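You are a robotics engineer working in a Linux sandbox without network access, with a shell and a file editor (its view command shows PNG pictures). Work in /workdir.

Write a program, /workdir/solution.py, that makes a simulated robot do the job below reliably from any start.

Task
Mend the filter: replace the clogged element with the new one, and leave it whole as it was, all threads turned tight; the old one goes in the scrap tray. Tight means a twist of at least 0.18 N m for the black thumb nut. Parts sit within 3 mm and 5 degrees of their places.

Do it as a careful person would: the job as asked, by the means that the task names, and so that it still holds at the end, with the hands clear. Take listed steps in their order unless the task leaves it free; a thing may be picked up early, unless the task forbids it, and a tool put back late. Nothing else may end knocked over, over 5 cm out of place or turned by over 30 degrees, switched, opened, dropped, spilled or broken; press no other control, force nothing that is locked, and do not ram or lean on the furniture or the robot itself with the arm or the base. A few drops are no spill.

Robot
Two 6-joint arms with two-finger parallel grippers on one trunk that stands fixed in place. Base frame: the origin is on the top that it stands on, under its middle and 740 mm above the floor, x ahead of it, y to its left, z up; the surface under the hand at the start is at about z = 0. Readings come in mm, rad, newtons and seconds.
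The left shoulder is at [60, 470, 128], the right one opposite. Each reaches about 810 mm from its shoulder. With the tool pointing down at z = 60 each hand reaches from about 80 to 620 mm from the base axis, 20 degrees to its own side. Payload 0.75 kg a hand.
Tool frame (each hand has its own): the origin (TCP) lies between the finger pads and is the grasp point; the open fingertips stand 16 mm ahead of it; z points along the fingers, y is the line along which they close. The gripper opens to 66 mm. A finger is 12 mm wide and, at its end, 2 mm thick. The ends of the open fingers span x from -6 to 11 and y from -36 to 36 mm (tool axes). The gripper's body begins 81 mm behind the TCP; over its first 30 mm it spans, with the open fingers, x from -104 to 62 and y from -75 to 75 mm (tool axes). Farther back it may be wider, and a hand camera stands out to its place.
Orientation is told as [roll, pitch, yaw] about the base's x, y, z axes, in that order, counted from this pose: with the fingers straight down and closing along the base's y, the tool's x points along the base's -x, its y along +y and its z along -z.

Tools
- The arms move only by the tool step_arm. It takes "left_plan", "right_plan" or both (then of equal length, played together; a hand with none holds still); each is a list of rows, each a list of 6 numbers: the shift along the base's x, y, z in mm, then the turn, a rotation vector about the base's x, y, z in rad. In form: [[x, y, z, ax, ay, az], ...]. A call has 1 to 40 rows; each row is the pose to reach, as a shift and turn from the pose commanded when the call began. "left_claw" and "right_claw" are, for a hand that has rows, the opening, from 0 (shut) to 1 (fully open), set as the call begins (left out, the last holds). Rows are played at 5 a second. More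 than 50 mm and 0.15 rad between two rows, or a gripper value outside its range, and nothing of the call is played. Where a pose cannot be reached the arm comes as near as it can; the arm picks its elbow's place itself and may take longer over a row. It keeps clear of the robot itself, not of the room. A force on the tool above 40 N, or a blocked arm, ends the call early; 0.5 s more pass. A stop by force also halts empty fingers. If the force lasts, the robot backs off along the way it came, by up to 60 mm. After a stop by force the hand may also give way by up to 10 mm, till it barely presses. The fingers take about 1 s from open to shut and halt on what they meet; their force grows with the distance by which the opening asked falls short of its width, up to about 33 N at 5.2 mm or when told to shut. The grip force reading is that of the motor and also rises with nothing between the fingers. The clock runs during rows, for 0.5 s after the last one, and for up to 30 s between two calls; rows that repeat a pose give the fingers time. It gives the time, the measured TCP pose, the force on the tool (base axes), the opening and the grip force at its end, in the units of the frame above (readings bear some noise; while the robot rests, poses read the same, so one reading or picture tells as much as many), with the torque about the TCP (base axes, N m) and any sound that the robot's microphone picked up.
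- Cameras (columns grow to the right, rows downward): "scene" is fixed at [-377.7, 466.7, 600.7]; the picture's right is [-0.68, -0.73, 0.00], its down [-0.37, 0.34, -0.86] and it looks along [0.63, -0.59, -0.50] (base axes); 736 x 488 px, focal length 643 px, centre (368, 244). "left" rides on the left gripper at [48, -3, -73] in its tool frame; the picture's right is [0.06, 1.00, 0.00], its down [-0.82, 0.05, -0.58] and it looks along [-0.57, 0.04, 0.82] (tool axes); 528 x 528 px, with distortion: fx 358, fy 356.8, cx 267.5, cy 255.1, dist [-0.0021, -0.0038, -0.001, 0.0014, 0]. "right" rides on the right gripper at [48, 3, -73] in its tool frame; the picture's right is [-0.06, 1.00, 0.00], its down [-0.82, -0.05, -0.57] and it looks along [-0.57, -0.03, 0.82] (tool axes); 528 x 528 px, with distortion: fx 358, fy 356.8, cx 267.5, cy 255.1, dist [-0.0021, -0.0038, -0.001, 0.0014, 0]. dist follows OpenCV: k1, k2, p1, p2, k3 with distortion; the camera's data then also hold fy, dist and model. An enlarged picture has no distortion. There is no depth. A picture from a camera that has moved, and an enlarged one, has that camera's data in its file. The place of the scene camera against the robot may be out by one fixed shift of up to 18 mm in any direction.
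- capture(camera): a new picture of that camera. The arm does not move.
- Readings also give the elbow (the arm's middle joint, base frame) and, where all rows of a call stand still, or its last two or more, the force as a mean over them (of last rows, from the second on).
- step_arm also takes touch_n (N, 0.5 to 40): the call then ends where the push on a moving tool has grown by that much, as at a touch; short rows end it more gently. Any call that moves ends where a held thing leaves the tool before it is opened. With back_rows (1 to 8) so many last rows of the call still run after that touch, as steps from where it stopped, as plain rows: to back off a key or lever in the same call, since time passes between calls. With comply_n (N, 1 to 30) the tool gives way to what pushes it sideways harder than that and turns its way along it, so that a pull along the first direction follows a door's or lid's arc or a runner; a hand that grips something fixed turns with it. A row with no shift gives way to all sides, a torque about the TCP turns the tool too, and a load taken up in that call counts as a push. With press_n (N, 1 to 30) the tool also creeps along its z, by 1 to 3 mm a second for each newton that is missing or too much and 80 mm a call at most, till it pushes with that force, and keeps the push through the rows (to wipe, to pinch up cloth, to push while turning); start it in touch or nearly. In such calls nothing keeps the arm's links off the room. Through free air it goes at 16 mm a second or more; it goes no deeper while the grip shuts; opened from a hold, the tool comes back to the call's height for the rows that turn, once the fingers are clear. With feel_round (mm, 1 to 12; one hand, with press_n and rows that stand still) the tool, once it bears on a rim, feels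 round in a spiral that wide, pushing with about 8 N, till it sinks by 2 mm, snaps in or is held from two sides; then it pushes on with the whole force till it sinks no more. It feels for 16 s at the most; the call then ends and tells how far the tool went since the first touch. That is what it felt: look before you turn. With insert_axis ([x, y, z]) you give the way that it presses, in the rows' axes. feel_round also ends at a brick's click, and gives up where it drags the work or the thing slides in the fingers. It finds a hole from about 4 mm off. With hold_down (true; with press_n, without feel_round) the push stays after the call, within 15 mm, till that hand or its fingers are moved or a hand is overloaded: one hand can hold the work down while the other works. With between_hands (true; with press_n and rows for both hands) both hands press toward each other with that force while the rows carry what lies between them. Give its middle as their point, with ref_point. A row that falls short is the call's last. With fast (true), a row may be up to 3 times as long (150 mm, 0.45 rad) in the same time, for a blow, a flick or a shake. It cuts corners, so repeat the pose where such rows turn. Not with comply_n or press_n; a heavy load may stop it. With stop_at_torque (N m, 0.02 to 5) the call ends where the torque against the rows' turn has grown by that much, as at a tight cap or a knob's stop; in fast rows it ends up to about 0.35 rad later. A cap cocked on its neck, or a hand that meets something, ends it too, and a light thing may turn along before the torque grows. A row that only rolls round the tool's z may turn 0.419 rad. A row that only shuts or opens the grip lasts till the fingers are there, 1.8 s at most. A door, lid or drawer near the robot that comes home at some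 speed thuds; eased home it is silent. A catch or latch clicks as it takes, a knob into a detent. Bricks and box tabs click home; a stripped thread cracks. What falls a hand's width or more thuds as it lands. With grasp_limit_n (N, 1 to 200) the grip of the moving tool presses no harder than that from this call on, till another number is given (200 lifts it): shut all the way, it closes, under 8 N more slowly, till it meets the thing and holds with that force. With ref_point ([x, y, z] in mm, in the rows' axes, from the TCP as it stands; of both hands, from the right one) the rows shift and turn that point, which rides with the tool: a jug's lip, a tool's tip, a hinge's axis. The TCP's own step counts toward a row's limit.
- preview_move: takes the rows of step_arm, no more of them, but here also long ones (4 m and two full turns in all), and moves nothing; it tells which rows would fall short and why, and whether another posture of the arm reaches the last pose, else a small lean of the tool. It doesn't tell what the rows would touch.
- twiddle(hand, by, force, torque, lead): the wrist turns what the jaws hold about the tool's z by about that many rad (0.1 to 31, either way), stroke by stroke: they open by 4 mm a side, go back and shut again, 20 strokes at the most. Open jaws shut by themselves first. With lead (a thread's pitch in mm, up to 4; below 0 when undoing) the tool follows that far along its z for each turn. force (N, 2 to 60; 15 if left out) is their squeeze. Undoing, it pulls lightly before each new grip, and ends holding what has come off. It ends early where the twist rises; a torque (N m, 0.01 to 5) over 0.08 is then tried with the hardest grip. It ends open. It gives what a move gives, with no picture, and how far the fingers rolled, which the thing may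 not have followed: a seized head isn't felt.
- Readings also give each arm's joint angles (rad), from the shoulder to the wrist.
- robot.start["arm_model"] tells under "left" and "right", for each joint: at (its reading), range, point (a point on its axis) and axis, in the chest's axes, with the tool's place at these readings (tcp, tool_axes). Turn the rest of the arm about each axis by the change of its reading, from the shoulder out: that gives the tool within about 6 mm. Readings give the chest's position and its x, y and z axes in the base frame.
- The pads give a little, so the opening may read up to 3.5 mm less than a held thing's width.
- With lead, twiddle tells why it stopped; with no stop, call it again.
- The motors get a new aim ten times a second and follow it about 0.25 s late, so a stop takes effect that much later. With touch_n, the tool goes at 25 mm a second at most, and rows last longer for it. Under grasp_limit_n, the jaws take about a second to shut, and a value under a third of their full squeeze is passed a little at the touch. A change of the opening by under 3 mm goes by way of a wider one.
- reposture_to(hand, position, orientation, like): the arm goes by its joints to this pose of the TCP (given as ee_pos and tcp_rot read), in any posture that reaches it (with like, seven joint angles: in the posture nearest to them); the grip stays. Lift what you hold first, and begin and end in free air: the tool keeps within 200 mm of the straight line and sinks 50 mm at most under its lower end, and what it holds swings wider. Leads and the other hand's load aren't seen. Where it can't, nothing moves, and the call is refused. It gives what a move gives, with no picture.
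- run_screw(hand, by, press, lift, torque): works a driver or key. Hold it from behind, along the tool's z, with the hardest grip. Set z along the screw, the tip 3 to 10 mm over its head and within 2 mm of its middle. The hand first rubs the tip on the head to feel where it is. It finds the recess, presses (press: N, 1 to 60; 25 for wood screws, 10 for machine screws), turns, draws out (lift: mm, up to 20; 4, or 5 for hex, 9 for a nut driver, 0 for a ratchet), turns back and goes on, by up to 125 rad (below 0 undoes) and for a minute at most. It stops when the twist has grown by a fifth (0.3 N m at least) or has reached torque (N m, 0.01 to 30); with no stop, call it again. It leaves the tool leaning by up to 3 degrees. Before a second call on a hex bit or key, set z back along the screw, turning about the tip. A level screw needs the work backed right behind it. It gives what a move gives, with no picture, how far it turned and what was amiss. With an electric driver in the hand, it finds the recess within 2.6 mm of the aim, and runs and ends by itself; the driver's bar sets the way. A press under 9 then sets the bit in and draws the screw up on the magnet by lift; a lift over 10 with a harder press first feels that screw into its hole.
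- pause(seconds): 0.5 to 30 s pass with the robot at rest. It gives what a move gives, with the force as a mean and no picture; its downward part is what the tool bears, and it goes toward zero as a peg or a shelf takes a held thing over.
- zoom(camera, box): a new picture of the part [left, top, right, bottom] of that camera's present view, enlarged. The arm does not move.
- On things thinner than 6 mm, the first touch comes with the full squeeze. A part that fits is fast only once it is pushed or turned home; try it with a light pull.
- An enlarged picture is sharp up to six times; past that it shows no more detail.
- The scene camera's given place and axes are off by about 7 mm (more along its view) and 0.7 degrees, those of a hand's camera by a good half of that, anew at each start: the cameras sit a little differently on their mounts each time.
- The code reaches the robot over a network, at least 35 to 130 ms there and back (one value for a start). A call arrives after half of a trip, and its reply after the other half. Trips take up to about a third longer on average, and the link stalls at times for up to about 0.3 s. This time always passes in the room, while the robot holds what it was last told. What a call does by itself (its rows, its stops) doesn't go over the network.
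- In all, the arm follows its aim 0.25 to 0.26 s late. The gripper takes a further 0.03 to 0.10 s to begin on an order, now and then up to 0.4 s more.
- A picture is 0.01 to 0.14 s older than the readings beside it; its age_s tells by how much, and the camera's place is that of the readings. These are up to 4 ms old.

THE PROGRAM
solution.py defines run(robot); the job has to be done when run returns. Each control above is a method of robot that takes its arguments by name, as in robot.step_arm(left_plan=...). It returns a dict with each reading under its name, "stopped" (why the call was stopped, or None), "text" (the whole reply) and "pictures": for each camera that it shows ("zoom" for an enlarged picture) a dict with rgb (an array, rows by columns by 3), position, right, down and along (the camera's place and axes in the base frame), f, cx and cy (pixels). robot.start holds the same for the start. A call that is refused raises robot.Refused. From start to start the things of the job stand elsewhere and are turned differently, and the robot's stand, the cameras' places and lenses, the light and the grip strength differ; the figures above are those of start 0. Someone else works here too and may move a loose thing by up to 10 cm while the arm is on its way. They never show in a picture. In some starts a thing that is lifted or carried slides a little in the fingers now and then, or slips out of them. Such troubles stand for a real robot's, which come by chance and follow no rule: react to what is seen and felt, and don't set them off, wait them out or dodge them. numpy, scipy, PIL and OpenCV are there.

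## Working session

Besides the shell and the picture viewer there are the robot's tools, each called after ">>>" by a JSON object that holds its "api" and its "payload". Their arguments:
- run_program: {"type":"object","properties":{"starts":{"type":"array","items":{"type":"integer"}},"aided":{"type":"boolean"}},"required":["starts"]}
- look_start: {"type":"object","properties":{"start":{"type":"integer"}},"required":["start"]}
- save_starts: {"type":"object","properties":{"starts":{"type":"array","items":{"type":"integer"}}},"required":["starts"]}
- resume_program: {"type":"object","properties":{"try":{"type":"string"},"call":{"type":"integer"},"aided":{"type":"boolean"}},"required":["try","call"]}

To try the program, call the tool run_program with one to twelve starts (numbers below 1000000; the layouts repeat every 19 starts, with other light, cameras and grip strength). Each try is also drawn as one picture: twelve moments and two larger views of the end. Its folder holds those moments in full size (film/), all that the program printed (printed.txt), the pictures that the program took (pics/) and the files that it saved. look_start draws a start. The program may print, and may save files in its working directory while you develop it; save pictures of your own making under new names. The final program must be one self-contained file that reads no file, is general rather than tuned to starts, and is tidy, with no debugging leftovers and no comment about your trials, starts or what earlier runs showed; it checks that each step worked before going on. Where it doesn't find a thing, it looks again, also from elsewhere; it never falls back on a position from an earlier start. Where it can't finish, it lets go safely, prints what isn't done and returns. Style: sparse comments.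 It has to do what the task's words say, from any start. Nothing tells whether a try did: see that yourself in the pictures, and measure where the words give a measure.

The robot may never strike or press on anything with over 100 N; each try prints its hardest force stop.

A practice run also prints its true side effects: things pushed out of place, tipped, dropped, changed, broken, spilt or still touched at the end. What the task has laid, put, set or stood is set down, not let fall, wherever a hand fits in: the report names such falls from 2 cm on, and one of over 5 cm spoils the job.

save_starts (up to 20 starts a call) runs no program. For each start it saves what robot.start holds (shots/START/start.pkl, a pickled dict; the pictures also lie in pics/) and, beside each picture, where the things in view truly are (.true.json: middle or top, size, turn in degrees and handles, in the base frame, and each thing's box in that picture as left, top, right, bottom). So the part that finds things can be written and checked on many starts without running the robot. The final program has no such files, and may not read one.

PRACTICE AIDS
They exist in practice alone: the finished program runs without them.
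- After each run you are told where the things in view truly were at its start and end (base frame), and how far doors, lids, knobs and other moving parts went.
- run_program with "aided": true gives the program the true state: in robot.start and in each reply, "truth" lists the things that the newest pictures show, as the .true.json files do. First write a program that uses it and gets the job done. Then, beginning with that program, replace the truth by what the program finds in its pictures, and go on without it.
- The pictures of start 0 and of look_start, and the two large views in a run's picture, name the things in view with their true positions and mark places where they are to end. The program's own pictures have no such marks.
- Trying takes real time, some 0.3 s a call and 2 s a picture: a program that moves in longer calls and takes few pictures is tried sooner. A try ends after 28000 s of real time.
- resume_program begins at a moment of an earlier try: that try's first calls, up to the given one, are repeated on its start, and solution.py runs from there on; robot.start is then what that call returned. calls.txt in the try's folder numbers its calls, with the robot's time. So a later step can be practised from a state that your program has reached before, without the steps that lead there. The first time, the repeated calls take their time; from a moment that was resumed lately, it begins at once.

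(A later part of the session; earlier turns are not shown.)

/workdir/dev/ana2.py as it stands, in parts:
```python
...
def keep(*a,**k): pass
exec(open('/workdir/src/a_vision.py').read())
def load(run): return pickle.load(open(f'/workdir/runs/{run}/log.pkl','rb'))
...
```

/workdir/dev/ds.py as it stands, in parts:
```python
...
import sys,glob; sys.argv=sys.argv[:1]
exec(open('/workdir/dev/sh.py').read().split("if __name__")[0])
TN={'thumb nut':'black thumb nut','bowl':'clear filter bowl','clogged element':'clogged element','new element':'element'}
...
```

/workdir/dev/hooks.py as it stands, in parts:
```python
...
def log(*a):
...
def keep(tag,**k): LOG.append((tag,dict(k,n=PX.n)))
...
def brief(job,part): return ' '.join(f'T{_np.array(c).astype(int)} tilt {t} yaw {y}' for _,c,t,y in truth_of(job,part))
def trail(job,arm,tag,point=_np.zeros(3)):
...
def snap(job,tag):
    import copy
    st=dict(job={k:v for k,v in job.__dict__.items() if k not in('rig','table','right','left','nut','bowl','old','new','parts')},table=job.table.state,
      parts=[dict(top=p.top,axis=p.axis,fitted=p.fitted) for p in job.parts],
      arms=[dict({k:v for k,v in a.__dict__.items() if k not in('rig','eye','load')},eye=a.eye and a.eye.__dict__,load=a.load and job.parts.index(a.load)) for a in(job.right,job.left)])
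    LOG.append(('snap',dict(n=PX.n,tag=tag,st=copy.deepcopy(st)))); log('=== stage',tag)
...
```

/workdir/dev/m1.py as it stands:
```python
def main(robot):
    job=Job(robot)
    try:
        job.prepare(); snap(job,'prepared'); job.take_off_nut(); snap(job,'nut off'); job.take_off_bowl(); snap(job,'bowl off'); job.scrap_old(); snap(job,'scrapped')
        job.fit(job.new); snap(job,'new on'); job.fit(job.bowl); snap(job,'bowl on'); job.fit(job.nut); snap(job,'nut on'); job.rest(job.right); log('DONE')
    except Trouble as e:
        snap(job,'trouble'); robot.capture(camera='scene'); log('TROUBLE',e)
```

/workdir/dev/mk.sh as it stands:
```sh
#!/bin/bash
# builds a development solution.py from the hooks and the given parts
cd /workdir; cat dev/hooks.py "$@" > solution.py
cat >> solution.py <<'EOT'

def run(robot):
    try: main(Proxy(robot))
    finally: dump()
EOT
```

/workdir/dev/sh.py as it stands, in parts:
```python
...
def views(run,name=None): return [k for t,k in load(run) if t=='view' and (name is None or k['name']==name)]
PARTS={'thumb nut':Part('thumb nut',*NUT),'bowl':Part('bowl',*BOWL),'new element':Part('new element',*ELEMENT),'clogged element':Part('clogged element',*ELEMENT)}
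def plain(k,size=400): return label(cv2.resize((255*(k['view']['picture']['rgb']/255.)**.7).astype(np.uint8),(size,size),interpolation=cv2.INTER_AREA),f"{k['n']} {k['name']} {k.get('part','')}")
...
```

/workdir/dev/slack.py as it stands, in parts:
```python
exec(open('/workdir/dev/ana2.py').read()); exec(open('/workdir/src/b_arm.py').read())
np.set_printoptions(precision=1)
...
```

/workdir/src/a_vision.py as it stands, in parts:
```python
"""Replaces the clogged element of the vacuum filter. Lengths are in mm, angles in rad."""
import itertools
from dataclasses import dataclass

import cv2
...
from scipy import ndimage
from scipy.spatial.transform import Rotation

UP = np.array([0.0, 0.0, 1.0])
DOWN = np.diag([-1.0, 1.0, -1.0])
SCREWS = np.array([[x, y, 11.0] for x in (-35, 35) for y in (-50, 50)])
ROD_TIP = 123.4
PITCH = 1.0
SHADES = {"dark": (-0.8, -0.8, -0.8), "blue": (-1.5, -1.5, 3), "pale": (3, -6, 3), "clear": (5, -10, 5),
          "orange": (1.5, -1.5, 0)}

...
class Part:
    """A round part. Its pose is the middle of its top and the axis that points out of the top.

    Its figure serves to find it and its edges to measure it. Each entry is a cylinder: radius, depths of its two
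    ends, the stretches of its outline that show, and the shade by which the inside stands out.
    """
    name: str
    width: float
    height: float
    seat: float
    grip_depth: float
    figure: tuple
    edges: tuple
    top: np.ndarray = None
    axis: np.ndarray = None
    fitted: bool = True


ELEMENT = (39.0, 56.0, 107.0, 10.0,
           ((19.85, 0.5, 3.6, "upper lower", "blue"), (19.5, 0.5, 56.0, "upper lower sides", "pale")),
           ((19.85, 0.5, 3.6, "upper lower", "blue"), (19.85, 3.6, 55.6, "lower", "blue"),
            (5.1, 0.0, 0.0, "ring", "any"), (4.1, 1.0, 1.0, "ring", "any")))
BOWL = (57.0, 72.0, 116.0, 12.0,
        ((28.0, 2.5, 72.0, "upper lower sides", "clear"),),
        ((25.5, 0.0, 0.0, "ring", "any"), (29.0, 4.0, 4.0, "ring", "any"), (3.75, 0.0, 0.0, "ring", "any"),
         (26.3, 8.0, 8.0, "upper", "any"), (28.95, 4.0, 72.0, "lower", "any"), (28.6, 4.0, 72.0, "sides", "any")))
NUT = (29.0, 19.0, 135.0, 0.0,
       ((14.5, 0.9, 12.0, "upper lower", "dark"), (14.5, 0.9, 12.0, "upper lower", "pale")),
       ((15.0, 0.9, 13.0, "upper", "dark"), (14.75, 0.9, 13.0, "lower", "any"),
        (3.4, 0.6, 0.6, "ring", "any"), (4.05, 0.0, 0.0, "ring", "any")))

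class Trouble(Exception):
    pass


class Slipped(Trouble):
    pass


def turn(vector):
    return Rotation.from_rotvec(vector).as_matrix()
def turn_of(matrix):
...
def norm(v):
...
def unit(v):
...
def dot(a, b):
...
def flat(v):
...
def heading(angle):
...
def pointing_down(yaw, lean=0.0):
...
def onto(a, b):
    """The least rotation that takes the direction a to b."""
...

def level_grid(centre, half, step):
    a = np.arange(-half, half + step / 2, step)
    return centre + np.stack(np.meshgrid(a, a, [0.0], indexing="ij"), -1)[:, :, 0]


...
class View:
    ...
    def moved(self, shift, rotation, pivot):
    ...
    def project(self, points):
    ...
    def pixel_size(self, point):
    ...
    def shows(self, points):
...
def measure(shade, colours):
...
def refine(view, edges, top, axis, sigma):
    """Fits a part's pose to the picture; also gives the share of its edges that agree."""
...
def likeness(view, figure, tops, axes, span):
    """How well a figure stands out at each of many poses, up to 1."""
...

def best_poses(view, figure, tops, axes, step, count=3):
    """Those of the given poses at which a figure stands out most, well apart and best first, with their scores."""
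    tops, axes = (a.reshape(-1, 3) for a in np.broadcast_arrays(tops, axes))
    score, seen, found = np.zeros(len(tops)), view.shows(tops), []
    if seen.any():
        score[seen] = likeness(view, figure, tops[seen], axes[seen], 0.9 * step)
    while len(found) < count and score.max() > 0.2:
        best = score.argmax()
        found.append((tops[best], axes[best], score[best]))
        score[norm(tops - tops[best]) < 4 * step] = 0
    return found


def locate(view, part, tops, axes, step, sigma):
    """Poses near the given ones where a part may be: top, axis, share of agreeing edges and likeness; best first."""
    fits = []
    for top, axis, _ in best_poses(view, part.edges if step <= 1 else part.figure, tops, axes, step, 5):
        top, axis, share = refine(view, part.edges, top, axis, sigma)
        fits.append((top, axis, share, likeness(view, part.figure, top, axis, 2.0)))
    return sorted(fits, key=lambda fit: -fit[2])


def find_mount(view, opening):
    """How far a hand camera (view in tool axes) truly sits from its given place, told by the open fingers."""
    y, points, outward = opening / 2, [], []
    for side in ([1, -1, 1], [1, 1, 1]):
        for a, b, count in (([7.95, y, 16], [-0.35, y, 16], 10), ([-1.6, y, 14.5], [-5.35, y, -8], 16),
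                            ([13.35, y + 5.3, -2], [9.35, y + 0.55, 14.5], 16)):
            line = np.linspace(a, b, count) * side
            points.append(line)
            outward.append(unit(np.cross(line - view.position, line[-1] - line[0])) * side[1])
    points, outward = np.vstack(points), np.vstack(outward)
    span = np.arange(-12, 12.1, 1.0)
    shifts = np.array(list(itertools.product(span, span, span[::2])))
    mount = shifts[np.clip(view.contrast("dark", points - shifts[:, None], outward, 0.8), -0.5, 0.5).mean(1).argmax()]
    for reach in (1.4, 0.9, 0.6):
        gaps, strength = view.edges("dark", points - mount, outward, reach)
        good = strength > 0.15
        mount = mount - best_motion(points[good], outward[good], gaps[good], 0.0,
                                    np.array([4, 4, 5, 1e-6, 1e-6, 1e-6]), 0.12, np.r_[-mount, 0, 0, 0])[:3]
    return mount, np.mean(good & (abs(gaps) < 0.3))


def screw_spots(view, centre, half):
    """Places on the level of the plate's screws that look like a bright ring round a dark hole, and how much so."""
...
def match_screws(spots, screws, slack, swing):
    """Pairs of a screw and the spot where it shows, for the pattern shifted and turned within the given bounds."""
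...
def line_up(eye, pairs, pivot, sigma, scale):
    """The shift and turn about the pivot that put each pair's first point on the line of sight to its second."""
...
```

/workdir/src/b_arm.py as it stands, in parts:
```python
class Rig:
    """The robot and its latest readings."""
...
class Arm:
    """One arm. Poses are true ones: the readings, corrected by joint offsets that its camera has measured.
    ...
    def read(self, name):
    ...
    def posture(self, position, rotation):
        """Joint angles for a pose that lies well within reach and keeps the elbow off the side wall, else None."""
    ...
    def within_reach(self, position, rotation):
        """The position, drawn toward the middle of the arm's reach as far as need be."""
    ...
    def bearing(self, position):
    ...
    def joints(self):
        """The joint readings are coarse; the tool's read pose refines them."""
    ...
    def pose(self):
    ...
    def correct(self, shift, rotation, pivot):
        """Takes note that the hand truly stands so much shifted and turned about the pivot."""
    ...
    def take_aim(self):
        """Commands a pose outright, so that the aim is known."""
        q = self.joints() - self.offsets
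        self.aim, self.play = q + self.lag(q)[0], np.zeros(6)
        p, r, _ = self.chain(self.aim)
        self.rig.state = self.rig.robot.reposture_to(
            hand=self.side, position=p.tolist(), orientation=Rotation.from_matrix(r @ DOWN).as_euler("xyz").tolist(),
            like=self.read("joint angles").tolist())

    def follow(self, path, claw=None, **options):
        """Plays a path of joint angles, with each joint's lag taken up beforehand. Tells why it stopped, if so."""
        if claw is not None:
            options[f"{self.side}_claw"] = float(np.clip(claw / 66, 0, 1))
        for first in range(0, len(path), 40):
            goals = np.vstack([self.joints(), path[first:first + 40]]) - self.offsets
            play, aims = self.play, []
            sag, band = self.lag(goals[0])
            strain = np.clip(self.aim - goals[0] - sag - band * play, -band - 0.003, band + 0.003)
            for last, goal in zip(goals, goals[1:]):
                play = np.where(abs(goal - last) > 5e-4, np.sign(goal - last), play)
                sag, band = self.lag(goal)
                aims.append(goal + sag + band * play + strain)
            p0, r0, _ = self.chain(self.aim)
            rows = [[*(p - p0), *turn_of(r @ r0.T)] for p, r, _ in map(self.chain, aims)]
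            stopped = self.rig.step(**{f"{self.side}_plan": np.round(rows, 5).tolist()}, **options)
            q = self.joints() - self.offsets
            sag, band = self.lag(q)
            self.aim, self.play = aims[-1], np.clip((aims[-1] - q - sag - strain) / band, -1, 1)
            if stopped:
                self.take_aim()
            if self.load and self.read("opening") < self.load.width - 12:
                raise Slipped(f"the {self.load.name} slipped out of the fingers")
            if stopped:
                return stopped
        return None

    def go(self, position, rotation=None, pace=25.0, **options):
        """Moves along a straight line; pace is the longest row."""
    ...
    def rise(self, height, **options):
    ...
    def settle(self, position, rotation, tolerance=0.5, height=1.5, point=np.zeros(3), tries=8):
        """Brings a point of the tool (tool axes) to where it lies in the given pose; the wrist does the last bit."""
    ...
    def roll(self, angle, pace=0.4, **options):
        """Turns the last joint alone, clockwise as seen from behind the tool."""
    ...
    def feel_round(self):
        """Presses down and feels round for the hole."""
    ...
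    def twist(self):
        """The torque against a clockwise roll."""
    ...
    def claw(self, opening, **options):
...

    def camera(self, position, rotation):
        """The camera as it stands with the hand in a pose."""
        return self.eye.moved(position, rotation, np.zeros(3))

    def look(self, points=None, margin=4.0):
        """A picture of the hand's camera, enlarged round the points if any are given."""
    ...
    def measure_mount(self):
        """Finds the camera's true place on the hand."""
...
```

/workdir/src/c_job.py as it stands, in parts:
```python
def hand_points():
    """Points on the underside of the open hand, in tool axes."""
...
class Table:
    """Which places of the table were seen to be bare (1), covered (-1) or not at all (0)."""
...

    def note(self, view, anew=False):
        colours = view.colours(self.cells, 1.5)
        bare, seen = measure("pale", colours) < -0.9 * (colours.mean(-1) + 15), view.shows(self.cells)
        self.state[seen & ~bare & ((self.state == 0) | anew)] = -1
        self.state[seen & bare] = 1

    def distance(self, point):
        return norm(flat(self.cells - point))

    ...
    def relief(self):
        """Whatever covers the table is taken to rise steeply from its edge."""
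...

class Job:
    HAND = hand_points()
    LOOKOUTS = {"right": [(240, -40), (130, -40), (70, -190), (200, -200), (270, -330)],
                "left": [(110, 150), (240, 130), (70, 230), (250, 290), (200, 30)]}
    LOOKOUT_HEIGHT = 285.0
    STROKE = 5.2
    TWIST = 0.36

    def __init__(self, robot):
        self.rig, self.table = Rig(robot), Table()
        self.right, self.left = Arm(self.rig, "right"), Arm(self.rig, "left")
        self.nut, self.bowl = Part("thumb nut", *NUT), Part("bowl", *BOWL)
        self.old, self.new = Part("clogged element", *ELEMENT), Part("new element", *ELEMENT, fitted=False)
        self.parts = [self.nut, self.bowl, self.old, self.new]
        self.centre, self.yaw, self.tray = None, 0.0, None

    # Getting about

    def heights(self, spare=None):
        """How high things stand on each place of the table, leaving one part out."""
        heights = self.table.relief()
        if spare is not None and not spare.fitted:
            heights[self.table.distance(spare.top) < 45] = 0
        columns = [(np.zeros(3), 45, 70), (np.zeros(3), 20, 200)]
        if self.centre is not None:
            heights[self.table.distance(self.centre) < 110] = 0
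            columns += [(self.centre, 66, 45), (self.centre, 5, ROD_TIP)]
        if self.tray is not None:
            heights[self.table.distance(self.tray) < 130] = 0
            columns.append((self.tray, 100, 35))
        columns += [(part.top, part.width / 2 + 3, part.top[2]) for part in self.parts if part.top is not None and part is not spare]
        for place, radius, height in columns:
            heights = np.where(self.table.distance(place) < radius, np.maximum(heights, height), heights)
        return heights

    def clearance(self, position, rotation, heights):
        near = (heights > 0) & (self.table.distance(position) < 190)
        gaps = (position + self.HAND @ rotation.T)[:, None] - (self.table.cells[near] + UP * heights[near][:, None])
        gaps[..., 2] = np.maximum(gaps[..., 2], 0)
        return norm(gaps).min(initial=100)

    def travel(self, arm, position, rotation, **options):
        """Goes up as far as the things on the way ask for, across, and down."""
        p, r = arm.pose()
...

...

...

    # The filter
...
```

```bash
cd /workdir; python - <<'EOF'
s=open('src/a_vision.py').read()
s=s.replace('''PITCH = 1.0
''','''PITCH = 1.0
STANDING = (2, 2, 2, 0.01, 0.01, 0.01)
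''')
s=s.replace('''    figure: tuple
    edges: tuple
    top: np.ndarray = None
    axis: np.ndarray = None
    fitted: bool = True
''','''    figure: tuple
    edges: tuple
    bright_caps: bool = None
    fitted: bool = True
    top: np.ndarray = None

    def extent(self, top, axis):
        ring = heading(np.arange(8) * np.pi / 4) @ onto(UP, axis).T * self.width * 0.55
        return np.vstack([top + ring, top - axis * self.height + ring])
''')
s=s.replace("ELEMENT = (39.0, 56.0, 107.0, 10.0,","ELEMENT = (39.0, 56.0, 107.0, 15.0,").replace("BOWL = (57.0, 72.0, 116.0, 12.0,","BOWL = (57.0, 72.0, 116.0, 17.0,")
s=s.replace('''class Slipped(Trouble):
    pass


''','')
s=s.replace('''def level_grid(centre, half, step):
    a = np.arange(-half, half + step / 2, step)
    return centre + np.stack(np.meshgrid(a, a, [0.0], indexing="ij"), -1)[:, :, 0]
''','''def lattice(*ranges):
    return np.stack(np.meshgrid(*ranges, indexing="ij"), -1)


def level_grid(centre, half, step):
    a = np.arange(-half, half + step / 2, step)
    return centre + lattice(a, a, [0.0])[:, :, 0]
''')
s=s.replace("shifts = np.array(list(itertools.product(span, span, span[::2])))","shifts = lattice(span, span, span[::2]).reshape(-1, 3)")
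a=s.index('def locate('); b=s.index('def find_mount(')
s=s[:a]+'''def locate(view, part, tops, axes, step, sigma=STANDING):
    """Poses near the given ones where the part may be: top, axis and share of agreeing edges; best first."""
    fits = []
    for top, axis, _ in best_poses(view, part.edges if step <= 1 else part.figure, tops, axes, step, 5):
        top, axis, share = refine(view, part.edges, top, axis, sigma)
        red, _, blue = np.median(view.colours(top + 13 * heading(np.arange(7)) @ onto(UP, axis).T), 0)
        if part.bright_caps in (None, blue - red > 85):
            fits.append((top, axis, share))
    return sorted(fits, key=lambda fit: -fit[2])


'''+s[b:]
s=s.replace("def best_poses(view, figure, tops, axes, step, count=3):","def best_poses(view, figure, tops, axes, step, count):")
open('src/a_vision.py','w').write(s)

s=open('src/b_arm.py').read()
old=s[s.index("        self.rig.state = self.rig.robot.reposture_to("):s.index("    def follow(")]
s=s.replace(old,'''        orientation = Rotation.from_matrix(r @ DOWN).as_euler("xyz")
        with contextlib.suppress(self.rig.robot.Refused):
            self.rig.state = self.rig.robot.reposture_to(hand=self.side, position=p.tolist(),
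                                                         orientation=orientation.tolist(),
                                                         like=self.read("joint angles").tolist())

''')
s=s.replace('''            if self.load and self.read("opening") < self.load.width - 12:
                raise Slipped(f"the {self.load.name} slipped out of the fingers")
''','''            if self.load and self.read("opening") < self.load.width - 12:
                raise Trouble(f"the {self.unload().name} slipped out of the fingers")
''')
s=s.replace('''    def camera(self, position, rotation):''','''    def held(self):
        """The top and the axis of the part in the fingers."""
        p, r = self.pose()
        return p + r @ self.load_top, r @ self.load_axis

    def foot_height(self):
        return self.held()[0][2] - self.load.height

    def unload(self):
        part, self.load = self.load, None
        part.top = self.held()[0]
        return part

    def pose_for(self, foot, rotation):
        """The hand's pose, near the rotation, that holds the part upright with its foot at the place."""
        rotation = onto(rotation @ self.load_axis, UP) @ rotation
        return foot + UP * self.load.height - rotation @ self.load_top, rotation

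    def measure_load(self):
        """Measures how the part sits in the fingers; it may have slid and tipped in them."""
        (top, axis), (p, r) = self.held(), self.pose()
        view = self.look(self.load.extent(top, axis), 10)
        tops = top + lattice(np.arange(-4, 5), [0], np.arange(-6, 23))[..., None, :] @ r.T
        axes = turn(np.arange(-3, 4)[:, None] * 0.05 * r[:, 1]) @ axis
        fits = locate(view, self.load, tops, axes, 1.0, (2, 2, 2, 0.03, 0.03, 0.03))
        keep('view', name='load', view=view.__dict__, part=self.load.name, top=top, axis=axis, truth=self.rig.robot.truth)  #D
        log('   load', self.load.name, [((t - p) @ r, np.degrees(a @ r)[:2], round(s, 2)) for t, a, s in fits[:1]], brief(self, self.load))  #D
        if not fits or fits[0][2] < 0.62:
            return False
        if abs(((fits[0][0] - top) @ r)[2]) > 3: log('! slid', self.load.name, (fits[0][0] - top) @ r, np.degrees(fits[0][1] @ r)[:2])  #D
        self.load_top, self.load_axis = (fits[0][0] - p) @ r, fits[0][1] @ r
        return True

    def camera(self, position, rotation):''')
open('src/b_arm.py','w').write(s)
s=open('src/a_vision.py').read().replace("import itertools\n","import contextlib\nimport itertools\n"); open('src/a_vision.py','w').write(s)

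s=open('src/c_job.py').read()
head=s[:s.index('class Job:')]
head=head.replace('''    def distance(self, point):''','''    def at(self, values, point):
        return values.flat[self.distance(point).argmin()]

    def distance(self, point):''').replace('''    def note(self, view, anew=False):''','''    def note(self, view):''').replace("((self.state == 0) | anew)","(self.state == 0)")
body='''class Job:
    HAND = hand_points()
    LOOKOUTS = {"right": [(240, -40, 0), (130, -40, 0), (70, -190, 0), (200, -200, 0), (270, -330, 0),
                          (230, -130, 1.5), (320, -60, 0.6), (150, -230, -1.3)],
                "left": [(110, 150, 0), (240, 130, 0), (70, 230, 0), (250, 290, 0), (200, 30, 0),
                         (230, 130, -1.5), (320, 60, -0.6), (150, 230, 1.3)]}
    LOOKOUT_HEIGHT = 285.0
    STROKE = 5.2
    TWIST = 0.36

    def __init__(self, robot):
        self.rig, self.table = Rig(robot), Table()
        self.right, self.left = Arm(self.rig, "right"), Arm(self.rig, "left")
        self.nut, self.bowl = Part("thumb nut", *NUT), Part("bowl", *BOWL)
        self.old = Part("clogged element", *ELEMENT, bright_caps=False)
        self.new = Part("new element", *ELEMENT, bright_caps=True, fitted=False)
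        self.parts = [self.nut, self.bowl, self.old, self.new]
        self.centre, self.yaw, self.tray, self.tight = None, 0.0, None, False

    # Getting about

    def heights(self, spare=None):
        """How high things stand on each place of the table, leaving one part out."""
        heights = self.table.relief()
        columns = [(np.zeros(3), 45, 70), (np.zeros(3), 20, 200)]
        if self.centre is not None:
            heights[self.table.distance(self.centre) < 110] = 0
            columns += [(self.centre, 66, 45)] + [(self.centre, 5, ROD_TIP)] * (not (spare and spare.fitted))
        if self.tray is not None:
            heights[self.table.distance(self.tray) < 130] = 0
            columns.append((self.tray, 100, 35))
        for part in self.parts:
            if part.top is not None and not part.fitted:
                heights[self.table.distance(part.top) < 45] = 0
            if part.top is not None and part is not spare and not (spare and spare.fitted and part.fitted):
                columns.append((part.top, part.width / 2 + 3, part.top[2]))
        for place, radius, height in columns:
            heights = np.where(self.table.distance(place) < radius, np.maximum(heights, height), heights)
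        return heights

    def clearance(self, position, rotation, heights):
        near = (heights > 0) & (self.table.distance(position) < 190)
        gaps = (position + self.HAND @ rotation.T)[:, None] - (self.table.cells[near] + UP * heights[near][:, None])
        gaps[..., 2] = np.maximum(gaps[..., 2], 0)
        return norm(gaps).min(initial=100)

    def best_rotation(self, arm, poses, lift, spare=None):
        """Of the poses that the arm reaches, also when lifted, the rotation that keeps clearest and leans least."""
        heights = self.heights(spare)

        def merit(pose):
            position, rotation = pose
            ahead = heading(self.yaw if arm is self.right else arm.bearing(position))
            lean, swing = np.arccos(np.clip([-rotation[2, 2], -unit(flat(rotation[:, 0])) @ ahead], -1, 1))
            return min(self.clearance(position, rotation, heights), 25) - 30 * lean - 2 * swing

        for position, rotation in sorted(poses, key=merit, reverse=True):
            if all(arm.posture(position + UP * height, rotation) is not None for height in (0, lift)):
                log('   rotation', np.degrees([np.arctan2(-rotation[1, 0], -rotation[0, 0]), np.arcsin(-rotation[2, 0])]), self.clearance(position, rotation, heights).round())  #D
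                return rotation
        raise Trouble(f"a place is out of the {arm.side} arm's reach")

    def yaws(self):
        return self.yaw + np.arange(-11, 13) * np.pi / 12

    def travel(self, arm, position, rotation, **options):
        """Goes up as far as the things on the way ask for, across, and down."""
        p, r = arm.pose()
        way, cells, stages = flat(position - p), self.table.cells, []
        if norm(way) > 15 or norm(turn_of(rotation @ r.T)) > 0.3:
            along = np.clip(dot(cells - p, way) / max(way @ way, 1), 0, 1)
            aside, heights = norm(flat(cells - p - along[..., None] * way)), self.heights()
            hang = max(16, arm.load.height + arm.load_top[2]) if arm.load else 16
            level = min(max(heights[aside < 55].max(initial=self.bowl.height) + hang + 22,
                            heights[aside < 125].max(initial=0) - 35), 290)
            if p[2] < level - 5:
                stages.append((arm.within_reach(flat(p) + UP * level, r), r))
            if position[2] < level - 5:
                stages.append((arm.within_reach(flat(position) + UP * level, rotation), rotation))
        if any(arm.go(*stage, **options) for stage in stages + [(position, rotation)]):
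            raise Trouble(f"the {arm.side} arm was stopped on its way")

    def rest(self, arm):
        self.travel(arm, np.array([260, np.sign(arm.pivots[0, 1]) * 350, self.LOOKOUT_HEIGHT]), DOWN, claw=66)

    def lookouts(self, arm):
        for x, y, yaw in self.LOOKOUTS[arm.side]:
            rotation = pointing_down(yaw)
            self.travel(arm, arm.within_reach(np.array([x, y, self.LOOKOUT_HEIGHT]), rotation), rotation)
            yield arm.look(), np.array([x, y, 0]) + 60 * heading(yaw)

    def look_down(self, arm, place, height):
        rotation = pointing_down(arm.bearing(place) / 2)
        self.travel(arm, arm.within_reach(flat(place) + UP * height + 40 * rotation[:, 0], rotation), rotation)
        return arm.look()

    # The filter

    def screws(self):
        return self.centre + SCREWS @ turn(UP * self.yaw).T

    def sight_filter(self, arm, mark, slack, swing, least):
        """The filter's shift and turn about the rod's tip as the hand's camera sees it, or None.

        The screws lie in one plane, so a fitted part (the mark) is needed to tell an unknown tilt.
        """
        tip = self.centre + UP * ROD_TIP
        top = self.centre + UP * mark.seat if mark else tip
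        view = arm.look(np.vstack([self.screws(), top + UP * 15]), 6 + slack * 0.6)
        pairs = match_screws(screw_spots(view, self.centre, 70 + slack), self.screws(), slack, swing)
        keep('view', name='filter', view=view.__dict__, centre=self.centre, pairs=pairs, truth=self.rig.robot.truth)  #D
        if len(pairs) < least:
            log('   screws', len(pairs))  #D
            return None
        sigma = np.array([20, 20, 20, 0.06, 0.06, 0.06 + swing] if mark else [0.7, 0.7, 0.7, 0.003, 0.003, 0.004])
        scale = 0.06 + 0.2 * view.pixel_size(self.centre)
        shift, rotation, misfit = line_up(view.position, pairs, tip, sigma, scale)
        if mark:
            half, depth = (5, 0.3) if len(pairs) == 4 else (20, 3)
            fits = locate(view.moved(-rotation.T @ shift, rotation.T, tip), mark, level_grid(top, half, 1.0), UP, 1.0,
                          (2, 2, depth, 0.01, 0.01, 0.01))
            log('   mark', mark.name, [(t - top, round(s, 2)) for t, a, s in fits[:1]])  #D
            if not fits or fits[0][2] < 0.5:
                return None
            pairs.append((top, tip + shift + rotation @ (fits[0][0] - tip)))
            shift, rotation, misfit = line_up(view.position, pairs, tip, sigma, scale)
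        log('   filter', len(pairs), shift, np.degrees(turn_of(rotation)), round(misfit, 2))  #D
        return (shift, rotation) if misfit < 1.5 and rotation[2, 2] > 0.97 else None

    def find_filter(self, arm):
        """Finds the filter by its nut and its screws; its axis and its foot correct the arm's tilt and height."""
        for view, middle in self.lookouts(arm):
            tops = level_grid(middle + UP * self.nut.seat, 170, 2.5)
            for place, _, score in best_poses(view, self.nut.figure[:1], tops, UP, 2.5, 2):
                log('nut?', place, round(score, 2))  #D
                if score < 0.6 or arm.posture(flat(place) + UP * 210, DOWN) is None:
                    continue
                self.centre = flat(place)
                self.travel(arm, self.centre + UP * 210, DOWN)
                sight = self.sight_filter(arm, self.nut, 35, np.pi / 2, 3)
                if sight:
                    (shift, rotation), p = sight, arm.pose()[0]
                    level = onto(rotation[:, 2], UP)
                    foot = p + level @ (self.centre + UP * ROD_TIP + shift - rotation[:, 2] * ROD_TIP - p)
                    arm.correct(-UP * foot[2], level, p)
                    self.centre, self.yaw = flat(foot), turn_of(level @ rotation)[2]
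                    for part in (self.nut, self.bowl, self.old):
                        part.top = self.centre + UP * part.seat
                    log('filter at', self.centre, np.degrees(self.yaw))  #D
                    return
                self.centre = None
        raise Trouble("the filter was not found")

    def take_bearings(self, arm, mark=None):
        """Corrects the arm's pose by the filter: a little by the screws alone, or afresh with a mark."""
        sight = self.sight_filter(arm, mark, *((45, 0.2) if mark else (4, 0.03)), 2)
        if sight:
            shift, rotation = sight
            arm.correct(-rotation.T @ shift, rotation.T, self.centre + UP * ROD_TIP)
        return bool(sight)

    def face_filter(self, arm, part, height):
        """Goes to the nearest place so high over a part's seat from which the camera sees all the screws."""
        rotation = self.grip_rotation(arm, replace(part, fitted=True, top=self.centre + UP * part.seat))
        for back in range(0, 200, 8):
            place = self.centre + UP * (part.seat + height) + back * unit(flat(rotation[:, 0]))
            if arm.camera(place, rotation).project(self.screws())[:, 1].min() > (15 if arm.offsets.any() else 60):
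                break
        self.travel(arm, arm.within_reach(place, rotation), rotation)

    def square_up(self, arm, mark):
        sights = 0
        for height in (60, 60, 85, 45, 110):
            self.face_filter(arm, mark, height)
            sights += self.take_bearings(arm, mark)
            if sights == 2:
                break
        if not sights:
            raise Trouble(f"the {arm.side} hand does not see the filter")

    # Finding the parts

    def pinpoint(self, arm, part, slack):
        """Measures a part's place from near by."""
        view = arm.look(part.extent(part.top, UP), slack + 6)
        rises = np.arange(-4, 13 if part.fitted else 5, 2)[:, None]
        fits = locate(view, part, level_grid(part.top, slack, 1.0)[..., None, :] + UP * rises, UP, 1.0)
        keep('view', name='pinpoint', view=view.__dict__, part=part.name, top=part.top, truth=self.rig.robot.truth)  #D
        log('   pinpoint', part.name, [(t - (self.centre if part.fitted else 0), round(s, 2)) for t, a, s in fits[:1]], brief(self, part))  #D
        if not fits or fits[0][2] < 0.6:
            return False
        part.top = fits[0][0]
        return True

    def see_on_rod(self, arm, part):
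        self.face_filter(arm, part, 60)
        self.take_bearings(arm)
        guess = replace(part, fitted=True, top=self.centre + UP * part.seat)
        if not self.pinpoint(arm, guess, 4 if arm is self.right else 12):
            return False
        part.top, part.fitted = guess.top, True
        return True

    def spy(self, view, part, near, half, least):
        """The places where the picture may show the part standing on the table."""
        step, heights = np.clip(half / 60, 2, 3), self.heights(replace(part, fitted=False))
        places = []
        for top, _, share in locate(view, part, level_grid(flat(near) + UP * part.height, half, step), UP, step):
            score = share * likeness(view, part.figure, top, UP, 2.0)
            if score > 0.25: log('   spy', part.name, top, round(share, 2), round(score, 2), self.table.at(self.table.relief(), top), brief(self, part))  #D
            if score > least and all(norm(top - place) > 20 for place in places):
                places.append(top)
        return places

    def see_on_table(self, arm, part, near):
        for top in self.spy(self.look_down(arm, near, 210), part, near, 120, 0.45):
            part.top, part.fitted = top, False
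            return True
        return False

    def find(self, arm, part):
        """Looks for a part where it was last, then all over the table, then on the rod."""
        if part.top is not None:
            near_rod = norm(flat(part.top - self.centre)) < 20
            if near_rod and self.see_on_rod(arm, part) or self.see_on_table(arm, part, part.top):
                return
        log('! searching', part.name, brief(self, part))  #D
        for view, middle in self.lookouts(arm):
            if any(self.see_on_table(arm, part, top) for top in self.spy(view, part, middle, 240, 0.35)):
                return
        if not self.see_on_rod(arm, part):
            raise Trouble(f"the {part.name} was not found")

    # Taking and setting down

    def grip_position(self, part, rotation):
        return part.top - UP * part.grip_depth - rotation[:, 0] * (0 if part is self.nut else 3)

    def grip_rotation(self, arm, part):
        leans = (0, 0.1, 0.2, 0.3, 0.4, 0.5, 0.6, -0.2, -0.4)
        rotations = [pointing_down(yaw, lean) for lean in leans for yaw in self.yaws()]
        poses = [(self.grip_position(part, rotation), rotation) for rotation in rotations]
        return self.best_rotation(arm, poses, 105 if part.fitted else 60, part)

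    def pick(self, arm, part):
        rotation, hover = self.grip_rotation(arm, part), UP * (part.grip_depth + 32)
        self.travel(arm, self.grip_position(part, rotation) + hover, rotation, claw=66)
        if not self.pinpoint(arm, part, 18):
            raise Trouble(f"the {part.name} is no longer in its place")
        arm.settle(self.grip_position(part, rotation) + hover, rotation, 1.2, 6)
        if (arm.go(self.grip_position(part, rotation) + UP * 2, rotation, pace=10, touch_n=20)
                or not self.pinpoint(arm, part, 8)):
            arm.rise(hover[2])
            raise Trouble(f"the fingers did not get round the {part.name}")
        arm.settle(self.grip_position(part, rotation), rotation, 0.8)
        self.grasp(arm, part)

    def grasp(self, arm, part):
        arm.claw(0)
        log('grasp', part.name, arm.read("opening"))  #D
        if abs(arm.read("opening") - part.width + 1) > 4:
            raise Trouble(f"the grip missed the {part.name}")
        p, r = arm.pose()
        arm.load, arm.load_top, arm.load_axis = part, (part.top - p) @ r * [1, 0, 1], UP @ r

    def lift(self, arm):
        """Lifts the gripped part straight off the rod or the table."""
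        part = arm.load
        height, pace = (ROD_TIP + 14 - arm.foot_height(), 8) if part.fitted else (25, 12)
        part.fitted, part.top = False, None
        if arm.rise(height, pace=pace):
            raise Trouble(f"the {part.name} is stuck")

    def release(self, arm):
        part = arm.unload()
        part.fitted = norm(flat(part.top - self.centre)) < 20
        arm.claw(min(66, part.width + 16))
        arm.rise(part.grip_depth + 32, pace=15)

    def carry(self, arm, foot):
        """Brings the held part upright over a place; gives the hand's rotation."""
        rotation = self.best_rotation(arm, [arm.pose_for(foot, pointing_down(yaw)) for yaw in self.yaws()], 90)
        self.travel(arm, *arm.pose_for(foot + UP * 90, rotation))
        return rotation

    def set_down(self, arm, foot, rotation):
        """Lowers the held part till it stands, and lets go. Tells whether the way was free."""
        arm.measure_load()
        if not arm.go(*arm.pose_for(foot + UP * 14, rotation), pace=8, touch_n=15):
            arm.go(*arm.pose_for(foot - UP * 14, rotation), pace=2.5, touch_n=8)
        if arm.foot_height() > foot[2] + 8:
            arm.measure_load()
        log('   down', arm.pose()[0] - arm.pose_for(foot, rotation)[0], brief(self, arm.load))  #D
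        if arm.foot_height() > foot[2] + 14:
            arm.go(*arm.pose_for(foot + UP * 90, rotation))
            return False
        self.release(arm)
        return True

    def free_spots(self, arm, part):
        """Bare places near the filter where the hand has room to set the part down and to take it again."""
        heights, cells, distance = self.heights(), self.table.cells, self.table.distance
        room = np.minimum(self.table.room(), ndimage.distance_transform_edt(heights == 0) * Table.STEP) - part.width / 2
        merit = np.minimum(room, 60) - 0.08 * distance(self.centre) - 0.15 * abs(distance(arm.pivots[0]) - 380)
        merit[(distance(self.centre) < 125) | (distance(arm.pivots[0]) < 220) | (cells[..., 0] < 110)] = -np.inf
        merit[room < 15] = -np.inf
        while merit.max() > -np.inf:
            spot = cells[np.unravel_index(merit.argmax(), merit.shape)]
            merit[distance(spot) < 40] = -np.inf
            grip = spot + UP * (part.height - part.grip_depth)
            clear = max(self.clearance(grip, pointing_down(yaw), heights) for yaw in (-1, 0, 1))
            log('   spot', spot, self.table.at(room, spot).round(), clear.round())  #D
            if clear > 18 and arm.posture(spot + UP * 200, DOWN) is not None:
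                yield spot

    def park(self, arm):
        if not any(self.set_down(arm, spot, self.carry(arm, spot)) for spot in self.free_spots(arm, arm.load)):
            raise Trouble(f"there is no room to set the {arm.load.name} down")

    def let_go(self, arm):
        """Frees the hand; what it still holds is set down, on the rod if that runs through it."""
        part = arm.load
        if part and norm(flat(arm.held()[0] - self.centre)) < 20 and arm.foot_height() < ROD_TIP + 2:
            if part is not self.nut:
                arm.rise(part.seat - part.height - 6 - arm.foot_height(), pace=3, touch_n=12)
            self.release(arm)
        elif part:
            self.park(arm)
        if arm.read("opening") < 60:
            arm.claw(66)

    # The tray

    def spy_tray(self, arm, view):
        """Finds the tray by its colour. With a load in the way, its known place stands as long as it fits."""
        cells = self.table.cells + UP * 28
        colours, seen = view.colours(cells, 1.0), view.shows(cells)
        if arm.load:
            hidden = Delaunay(view.project(arm.load.extent(*arm.held())))
            seen &= hidden.find_simplex(view.project(cells)) < 0
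        vote = seen * np.where(measure("orange", colours) > 0.6 * (colours.mean(-1) + 15), 1, -1).astype(np.float32)
        grid, scores = level_grid(np.zeros(3), 110, Table.STEP), []
        for angle in np.arange(12) * np.pi / 12:
            inside = np.all(abs(grid @ turn(UP * angle))[..., :2] < [65, 80], -1)
            scores.append(cv2.filter2D(vote, -1, (inside / inside.sum()).astype(np.float32)))
        score = np.max(scores, 0)
        keep('view', name='tray', view=view.__dict__, truth=self.rig.robot.truth)  #D
        log('   tray', cells[score > score.max() - 0.01].mean(0), score.max().round(2), self.tray is not None and score[self.table.distance(self.tray) < 15].max().round(2), [t.get('top') for t in self.rig.robot.truth if 'tray' in t['name']][:1])  #D
        if score.max() < (0.15 if arm.load else 0.3):
            return False
        if not arm.load or score[self.table.distance(self.tray) < 15].max() < 0.8 * score.max():
            self.tray = flat(cells[score > score.max() - 0.01].mean(0))
        return True

    def find_tray(self, arm):
        for view, _ in self.lookouts(arm):
            if self.spy_tray(arm, view) and self.spy_tray(arm, self.look_down(arm, self.tray, 170)):
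                return
        raise Trouble("the scrap tray was not found")

    def scrap(self, arm, part):
        self.pick(arm, part)
        self.lift(arm)
        for _ in range(4):
            place = self.tray
            rotation = self.carry(arm, place + UP * 4)
            if not self.spy_tray(arm, arm.look()):
                self.find_tray(arm)
            elif norm(self.tray - place) < 15 and self.set_down(arm, place + UP * 4, rotation):
                return
        raise Trouble("the way into the scrap tray is not free")

    def scrapped(self, arm, part):
        return not part.fitted and self.spy_tray(arm, arm.look()) and norm(flat(part.top - self.tray)) < 70

    # On the rod

    def line_up_load(self, arm, mouth, roll=None):
        """Holds the load's hole, so far above its foot, just over the rod's tip. Gives the foot's place at the touch."""
        part, rotation, foot = arm.load, pointing_down(self.yaw), self.centre + UP * (ROD_TIP - mouth)
        if arm.load_axis[2] > -np.cos(0.25):
            raise Trouble(f"the {part.name} needs a straighter grip")
        self.travel(arm, *arm.pose_for(self.centre + UP * (ROD_TIP + 24), rotation))
        self.take_bearings(arm)
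        tilt, offset = (0.07, 2.5) if part is self.nut else (0.3, 12)
        if (not arm.measure_load() or arm.load_axis[2] > -np.cos(tilt) or abs(arm.load_top[0]) > offset
                or arm.load_top[2] > 9):
            raise Trouble(f"the {part.name} sits badly in the fingers")
        if roll is not None:
            arm.roll(roll - arm.joints()[5])
            rotation = arm.pose()[1]
        hole = arm.load_top - arm.load_axis * (part.height - mouth)
        if mouth:
            arm.settle(*arm.pose_for(self.centre + UP * (ROD_TIP + 12), rotation), 2, 6, hole)
        arm.go(*arm.pose_for(foot + UP * 7, rotation), pace=8)
        arm.settle(*arm.pose_for(foot + UP * 6, rotation), 0.4, 2.5, hole)
        trail(self, arm, 'aimed', hole)  #D
        return foot, rotation

    def put_on(self, arm, part):
        """Takes a part and slides it down the rod onto its seat."""
        self.pick(arm, part)
        self.lift(arm)
        seat = self.centre + UP * (part.seat - part.height)
        for _ in range(3):
            _, rotation = self.line_up_load(arm, part.height - 3 if part is self.bowl else 0)
            for _ in range(3):
                arm.go(*arm.pose_for(seat - UP * 6, rotation), pace=3, touch_n=12)
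                if arm.foot_height() > seat[2] + 3.5:
                    arm.measure_load()
                trail(self, arm, f'pushed {arm.foot_height() - seat[2]:.1f}')  #D
                if arm.foot_height() < seat[2] + 3.5:
                    return self.release(arm)
                arm.feel_round()
                trail(self, arm, f'felt {arm.foot_height() - seat[2]:.1f}')  #D
            arm.rise(ROD_TIP + 14 - arm.foot_height(), pace=8)
        raise Trouble(f"the {part.name} does not go onto the rod")

    def seated(self, _, part):
        return part.fitted and part.top[2] < part.seat + (4 if part is self.nut else 3)

    def held_by_thread(self, arm, start):
        arm.rise(4, pace=2.5)
        trail(self, arm, 'pulled')  #D
        return arm.pose()[0][2] < start + 3

    def start_thread(self, arm):
        for _ in range(4):
            foot, rotation = self.line_up_load(arm, 0, -self.STROKE / 2)
            arm.go(*arm.pose_for(foot - UP * 6, rotation), pace=2, touch_n=10)
            trail(self, arm, f'touched {arm.foot_height():.1f}')  #D
            arm.rise(-1)
            binds = arm.roll(self.STROKE, stop_at_torque=0.2)
            trail(self, arm, 'turned')  #D
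            if binds:
                log('! binds')  #D
                arm.roll(-self.STROKE / 2 - 0.2 - arm.joints()[5])
            if self.held_by_thread(arm, arm.pose()[0][2]):
                arm.take_aim()
                self.nut.fitted, self.nut.top = True, self.centre + UP * (ROD_TIP + self.nut.height - 2)
                return
            log('! thread missed')  #D
            arm.rise(15)
        raise Trouble("the nut does not take the thread")

    def reach_nut(self, arm):
        """Brings the open fingers round the nut on the rod."""
        self.nut.top, rotation = self.centre + UP * self.nut.top[2], pointing_down(self.yaw)
        arm.settle(self.nut.top + UP * 25, rotation, 1.5, 6)
        arm.go(self.nut.top + UP * 2, rotation, pace=10)

    def regrip_nut(self, arm, roll):
        arm.load = None
        arm.claw(46)
        arm.roll(roll - arm.joints()[5])
        rotation = arm.pose()[1]
        rotation = onto(rotation[:, 2], -UP) @ rotation
        arm.settle(self.grip_position(self.nut, rotation), rotation, 0.9, 1.8)
        self.grasp(arm, self.nut)
        trail(self, arm, 'gripped')  #D

    def undo_nut(self, arm):
        nut, loose, self.tight = self.nut, ROD_TIP + self.nut.height - 1, False
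        self.reach_nut(arm)
        nut.top[2] = max(nut.top[2], nut.seat)
        for _ in range(14):
            self.regrip_nut(arm, self.STROKE / 2)
            nut.top[2] = min(nut.top[2] + PITCH * self.STROKE / (2 * np.pi), loose)
            nearly_off, start = nut.top[2] > loose - 1.8, arm.pose()[0][2]
            if nearly_off:
                arm.rise(1)
            arm.roll(-self.STROKE)
            trail(self, arm, 'turned')  #D
            if nearly_off and not self.held_by_thread(arm, start + 0.8):
                return
        raise Trouble("the nut does not come off")

    def tighten_nut(self, arm):
        nut, firm = self.nut, 0
        for _ in range(14):
            self.regrip_nut(arm, -self.STROKE / 2)
            stopped = arm.roll(self.STROKE, pace=0.2, stop_at_torque=0.12)
            trail(self, arm, 'turned')  #D
            while stopped and arm.joints()[5] < self.STROKE / 2:
                arm.roll(0.08)
                log('   twist', arm.twist().round(2), arm.joints()[5].round(2))  #D
                firm = firm + 1 if arm.twist() > 0.28 else 0
                if arm.twist() > self.TWIST or firm > 12:
                    self.tight = True
                    return self.release(arm)
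            nut.top[2] = max(nut.top[2] - PITCH * self.STROKE / (2 * np.pi), nut.seat)
        raise Trouble("the nut does not get tight")

    def screw_on(self, arm, nut):
        if nut.fitted and not self.tight:
            self.reach_nut(arm)
        else:
            self.take(arm, nut)
            self.start_thread(arm)
        self.tighten_nut(arm)

    def take(self, arm, part):
        if part is self.nut and part.fitted:
            self.undo_nut(arm)
        else:
            self.pick(arm, part)
        self.lift(arm)

    def take_off(self, arm, part):
        self.take(arm, part)
        self.park(arm)

    # The steps

    def prepare(self):
        for arm in (self.left, self.right):
            arm.take_aim()
            self.rest(arm)
            if not arm.measure_mount():
                arm.go(arm.pose()[0] - [40, 0, 0])
                arm.measure_mount()
        self.find_filter(self.right)
        for view, middle in itertools.islice(self.lookouts(self.right), 5):
            self.table.note(view)
            if self.new.top is None:
                self.new.top = next(iter(self.spy(view, self.new, middle, 240, 0.45)), None)

    def bring(self, arm, part, step, arrived):
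        """Repeats a step until the part is seen where it belongs."""
        for _ in range(7):
            try:
                self.let_go(arm)
                self.find(arm, part)
                if arrived(arm, part):
                    return
                step(arm, part)
            except (Trouble, self.rig.robot.Refused) as trouble:
                log('! trouble', trouble, brief(self, part))  #D
                print(f"Looking again: {trouble}.")
        raise Trouble(f"the {part.name} did not get to its place")

    def remove(self, part):
        self.bring(self.right, part, self.take_off, lambda *_: not part.fitted)

    def discard(self):
        self.rest(self.right)
        self.square_up(self.left, self.old)
        self.find_tray(self.left)
        self.bring(self.left, self.old, self.scrap, self.scrapped)
        self.rest(self.left)

    def fit(self, part):
        self.bring(self.right, part, self.put_on, self.seated)

    def fasten(self):
        self.bring(self.right, self.nut, self.screw_on, lambda *args: self.tight and self.seated(*args))
'''
body=body.replace('''        self.pick(arm, part)
        self.lift(arm)
        for _ in range(4):
            place''','''        self.take(arm, part)
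        for _ in range(4):
            place''').replace('''        self.pick(arm, part)
        self.lift(arm)
        seat =''','''        self.take(arm, part)
        seat =''')
open('src/c_job.py','w').write(head+body)
s=open('src/a_vision.py').read()
s=s.replace("from dataclasses import dataclass\n","from dataclasses import dataclass, replace\n").replace("from scipy.spatial.transform","from scipy.spatial import Delaunay\nfrom scipy.spatial.transform")
open('src/a_vision.py','w').write(s)
EOF
grep -n "part is self.nut\|is spare\|is not spare" src/c_job.py
```

```text
74:            if part.top is not None and part is not spare and not (spare and spare.fitted and part.fitted):
276:        return part.top - UP * part.grip_depth - rotation[:, 0] * (0 if part is self.nut else 3)
423:        tilt, offset = (0.07, 2.5) if part is self.nut else (0.3, 12)
457:        return part.fitted and part.top[2] < part.seat + (4 if part is self.nut else 3)
540:        if part is self.nut and part.fitted:
```

```bash
cd /workdir; python - <<'EOF'
s=open('src/a_vision.py').read()
a=s.index('ELEMENT = ('); b=s.index('class Trouble')
s=s[:a]+'''CAP = (19.85, 0.5, 3.6, "upper lower", "blue")
NEW_ELEMENT = Part("new element", width=39.0, height=56.0, seat=107.0, grip_depth=17.0, bright_caps=True, fitted=False,
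                   figure=(CAP, (19.5, 0.5, 56.0, "upper lower sides", "pale")),
                   edges=(CAP, (19.85, 3.6, 55.6, "lower", "blue"),
                          (5.1, 0.0, 0.0, "ring", "any"), (4.1, 1.0, 1.0, "ring", "any")))
OLD_ELEMENT = replace(NEW_ELEMENT, name="clogged element", grip_depth=12.0, bright_caps=False, fitted=True, figure=(CAP,))
BOWL = Part("bowl", width=57.0, height=72.0, seat=116.0, grip_depth=17.0,
            figure=((28.0, 2.5, 72.0, "upper lower sides", "clear"),),
            edges=((25.5, 0.0, 0.0, "ring", "any"), (29.0, 4.0, 4.0, "ring", "any"), (3.75, 0.0, 0.0, "ring", "any"),
                   (26.3, 8.0, 8.0, "upper", "any"), (28.95, 4.0, 72.0, "lower", "any"), (28.6, 4.0, 72.0, "sides", "any")))
NUT = Part("thumb nut", width=29.0, height=19.0, seat=135.0, grip_depth=0.0,
           figure=((14.5, 0.9, 12.0, "upper lower", "dark"), (14.5, 0.9, 12.0, "upper lower", "pale")),
           edges=((15.0, 0.9, 13.0, "upper", "dark"), (14.75, 0.9, 13.0, "lower", "any"),
                  (3.4, 0.6, 0.6, "ring", "any"), (4.05, 0.0, 0.0, "ring", "any")))


'''+s[b:]
open('src/a_vision.py','w').write(s)
s=open('src/c_job.py').read()
a=s.index('        self.nut, self.bowl = Part('); b=s.index('        self.centre, self.yaw, self.tray, self.tight')
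s=s[:a]+'''        self.parts = [replace(part) for part in (NUT, BOWL, OLD_ELEMENT, NEW_ELEMENT)]
        self.nut, self.bowl, self.old, self.new = self.parts
'''+s[b:]
s=s.replace('''        step, heights = np.clip(half / 60, 2, 3), self.heights(replace(part, fitted=False))
        places = []
''','''        step, heights, places = np.clip(half / 60, 2, 3), self.heights(), []
''').replace('''            if score > least and all(norm(top - place) > 20 for place in places):''','''            if ((score > least or share > 0.8) and self.table.at(heights, top) < 150
                    and all(norm(top - place) > 20 for place in places)):''')
s=s.replace('''        return not part.fitted and self.spy_tray(arm, arm.look()) and norm(flat(part.top - self.tray)) < 70
''','''        near = not part.fitted and norm(flat(part.top - self.tray)) < 110
        return near and self.spy_tray(arm, arm.look()) and norm(flat(part.top - self.tray)) < 70
''')
open('src/c_job.py','w').write(s)
s=open('dev/sh.py').read()
s=s.replace("PARTS={'thumb nut':Part('thumb nut',*NUT),'bowl':Part('bowl',*BOWL),'new element':Part('new element',*ELEMENT),'clogged element':Part('clogged element',*ELEMENT)}","PARTS={p.name:p for p in(NUT,BOWL,OLD_ELEMENT,NEW_ELEMENT)}")
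open('dev/sh.py','w').write(s)
s=open('dev/hooks.py').read()
s=s.replace("dict(top=p.top,axis=p.axis,fitted=p.fitted)","{k:v for k,v in p.__dict__.items() if k in('top','axis','fitted')}")
open('dev/hooks.py','w').write(s)
open('dev/m1.py','w').write('''def main(robot):
    job=Job(robot)
    try:
        job.prepare(); snap(job,'prepared'); job.remove(job.nut); snap(job,'nut off'); job.remove(job.bowl); snap(job,'bowl off'); job.discard(); snap(job,'scrapped')
        job.fit(job.new); snap(job,'new on'); job.fit(job.bowl); snap(job,'bowl on'); job.fasten(); snap(job,'nut on'); job.rest(job.right); log('DONE')
    except Trouble as e:
        snap(job,'trouble'); robot.capture(camera='scene'); log('TROUBLE',e)
''')
EOF
dev/mk.sh src/a_vision.py src/b_arm.py src/c_job.py dev/m1.py; python -m pyflakes solution.py 2>/dev/null | head; python -c "import ast;ast.parse(open('solution.py').read())"
```

```text
(no output)
```

>>> {"api": "run_program", "payload": {"starts": [3,9], "aided": true}}

```text
start 3: the program ran to its end; ended at 549 s after 292 calls; force stops 0; side effects: none; picture: runs/025_start3/film.png
truly, at the start (base frame, mm): element middle [267.0, -247.0, 28.0], turned 132.0 degrees; clear filter bowl middle [255.0, -110.0, 80.0], turned -90.0 degrees; black thumb nut middle [255.0, -110.0, 126.0], turned -90.0 degrees; clogged element middle [255.0, -110.0, 79.0], turned -90.0 degrees; scrap tray top [173.0, 78.0, 4.0], turned -73.0 degrees; medium yellow-capped cup middle [433.0, 525.0, 84.0], turned 95.0 degrees; small yellow-capped cup middle [461.0, 460.0, 79.0], turned 169.0 degrees; large blue-capped cup middle [457.0, 590.0, 88.0], turned -50.0 degrees; large yellow-capped cup middle [429.0, 660.0, 88.0], turned -53.0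 degrees; medium yellow-capped cup middle [459.0, 725.0, 84.0], turned 58.0 degrees; filter leaflet middle [542.0, -168.0, 133.0], turned -83.0 degrees
truly, at the end (base frame, mm): element middle [255.0, -111.0, 79.0], turned 132.0 degrees; clear filter bowl middle [256.0, -110.0, 80.0], turned -91.0 degrees; black thumb nut middle [255.0, -110.0, 125.0], turned 92.0 degrees; clogged element middle [166.0, 70.0, 32.0], turned -76.0 degrees; scrap tray top [173.0, 76.0, 4.0], turned -73.0 degrees; small yellow-capped cup middle [461.0, 460.0, 79.0], turned 169.0 degrees; medium yellow-capped cup middle [433.0, 525.0, 84.0], turned 95.0 degrees; large blue-capped cup middle [457.0, 590.0, 88.0], turned -50.0 degrees; filter leaflet middle [542.0, -168.0, 133.0], turned -83.0 degrees; scrap tray middle [173.0, 76.0, 18.0], turned -73.0 degrees; large yellow-capped cup middle [429.0, 660.0, 88.0], turned -53.0 degrees
[201] ! slid bowl [-0.89 -0.18  5.24] [-0.93 -0.06]
[292] DONE

start 9: the program ran to its end; ended at 579 s after 316 calls; force stops 0; side effects: none; picture: runs/025_start9/film.png
truly, at the start (base frame, mm): element middle [252.0, -15.0, 28.0], turned 169.0 degrees; clear filter bowl middle [205.0, -110.0, 80.0], turned -90.0 degrees; black thumb nut middle [205.0, -110.0, 126.0], turned -90.0 degrees; clogged element middle [205.0, -110.0, 79.0], turned -90.0 degrees; scrap tray top [190.0, 107.0, 4.0], turned -83.0 degrees; filter leaflet middle [447.0, -78.0, 133.0], turned -82.0 degrees; scrap tray middle [190.0, 107.0, 18.0], turned -83.0 degrees
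truly, at the end (base frame, mm): element middle [206.0, -109.0, 79.0], turned 64.0 degrees; clear filter bowl middle [205.0, -111.0, 80.0], turned -89.0 degrees; black thumb nut middle [205.0, -110.0, 125.0], turned 81.0 degrees; clogged element middle [190.0, 101.0, 32.0], turned -106.0 degrees; scrap tray top [192.0, 104.0, 4.0], turned -83.0 degrees; scrap tray middle [192.0, 104.0, 18.0], turned -83.0 degrees; filter leaflet middle [447.0, -78.0, 133.0], turned -82.0 degrees
[316] DONE
```

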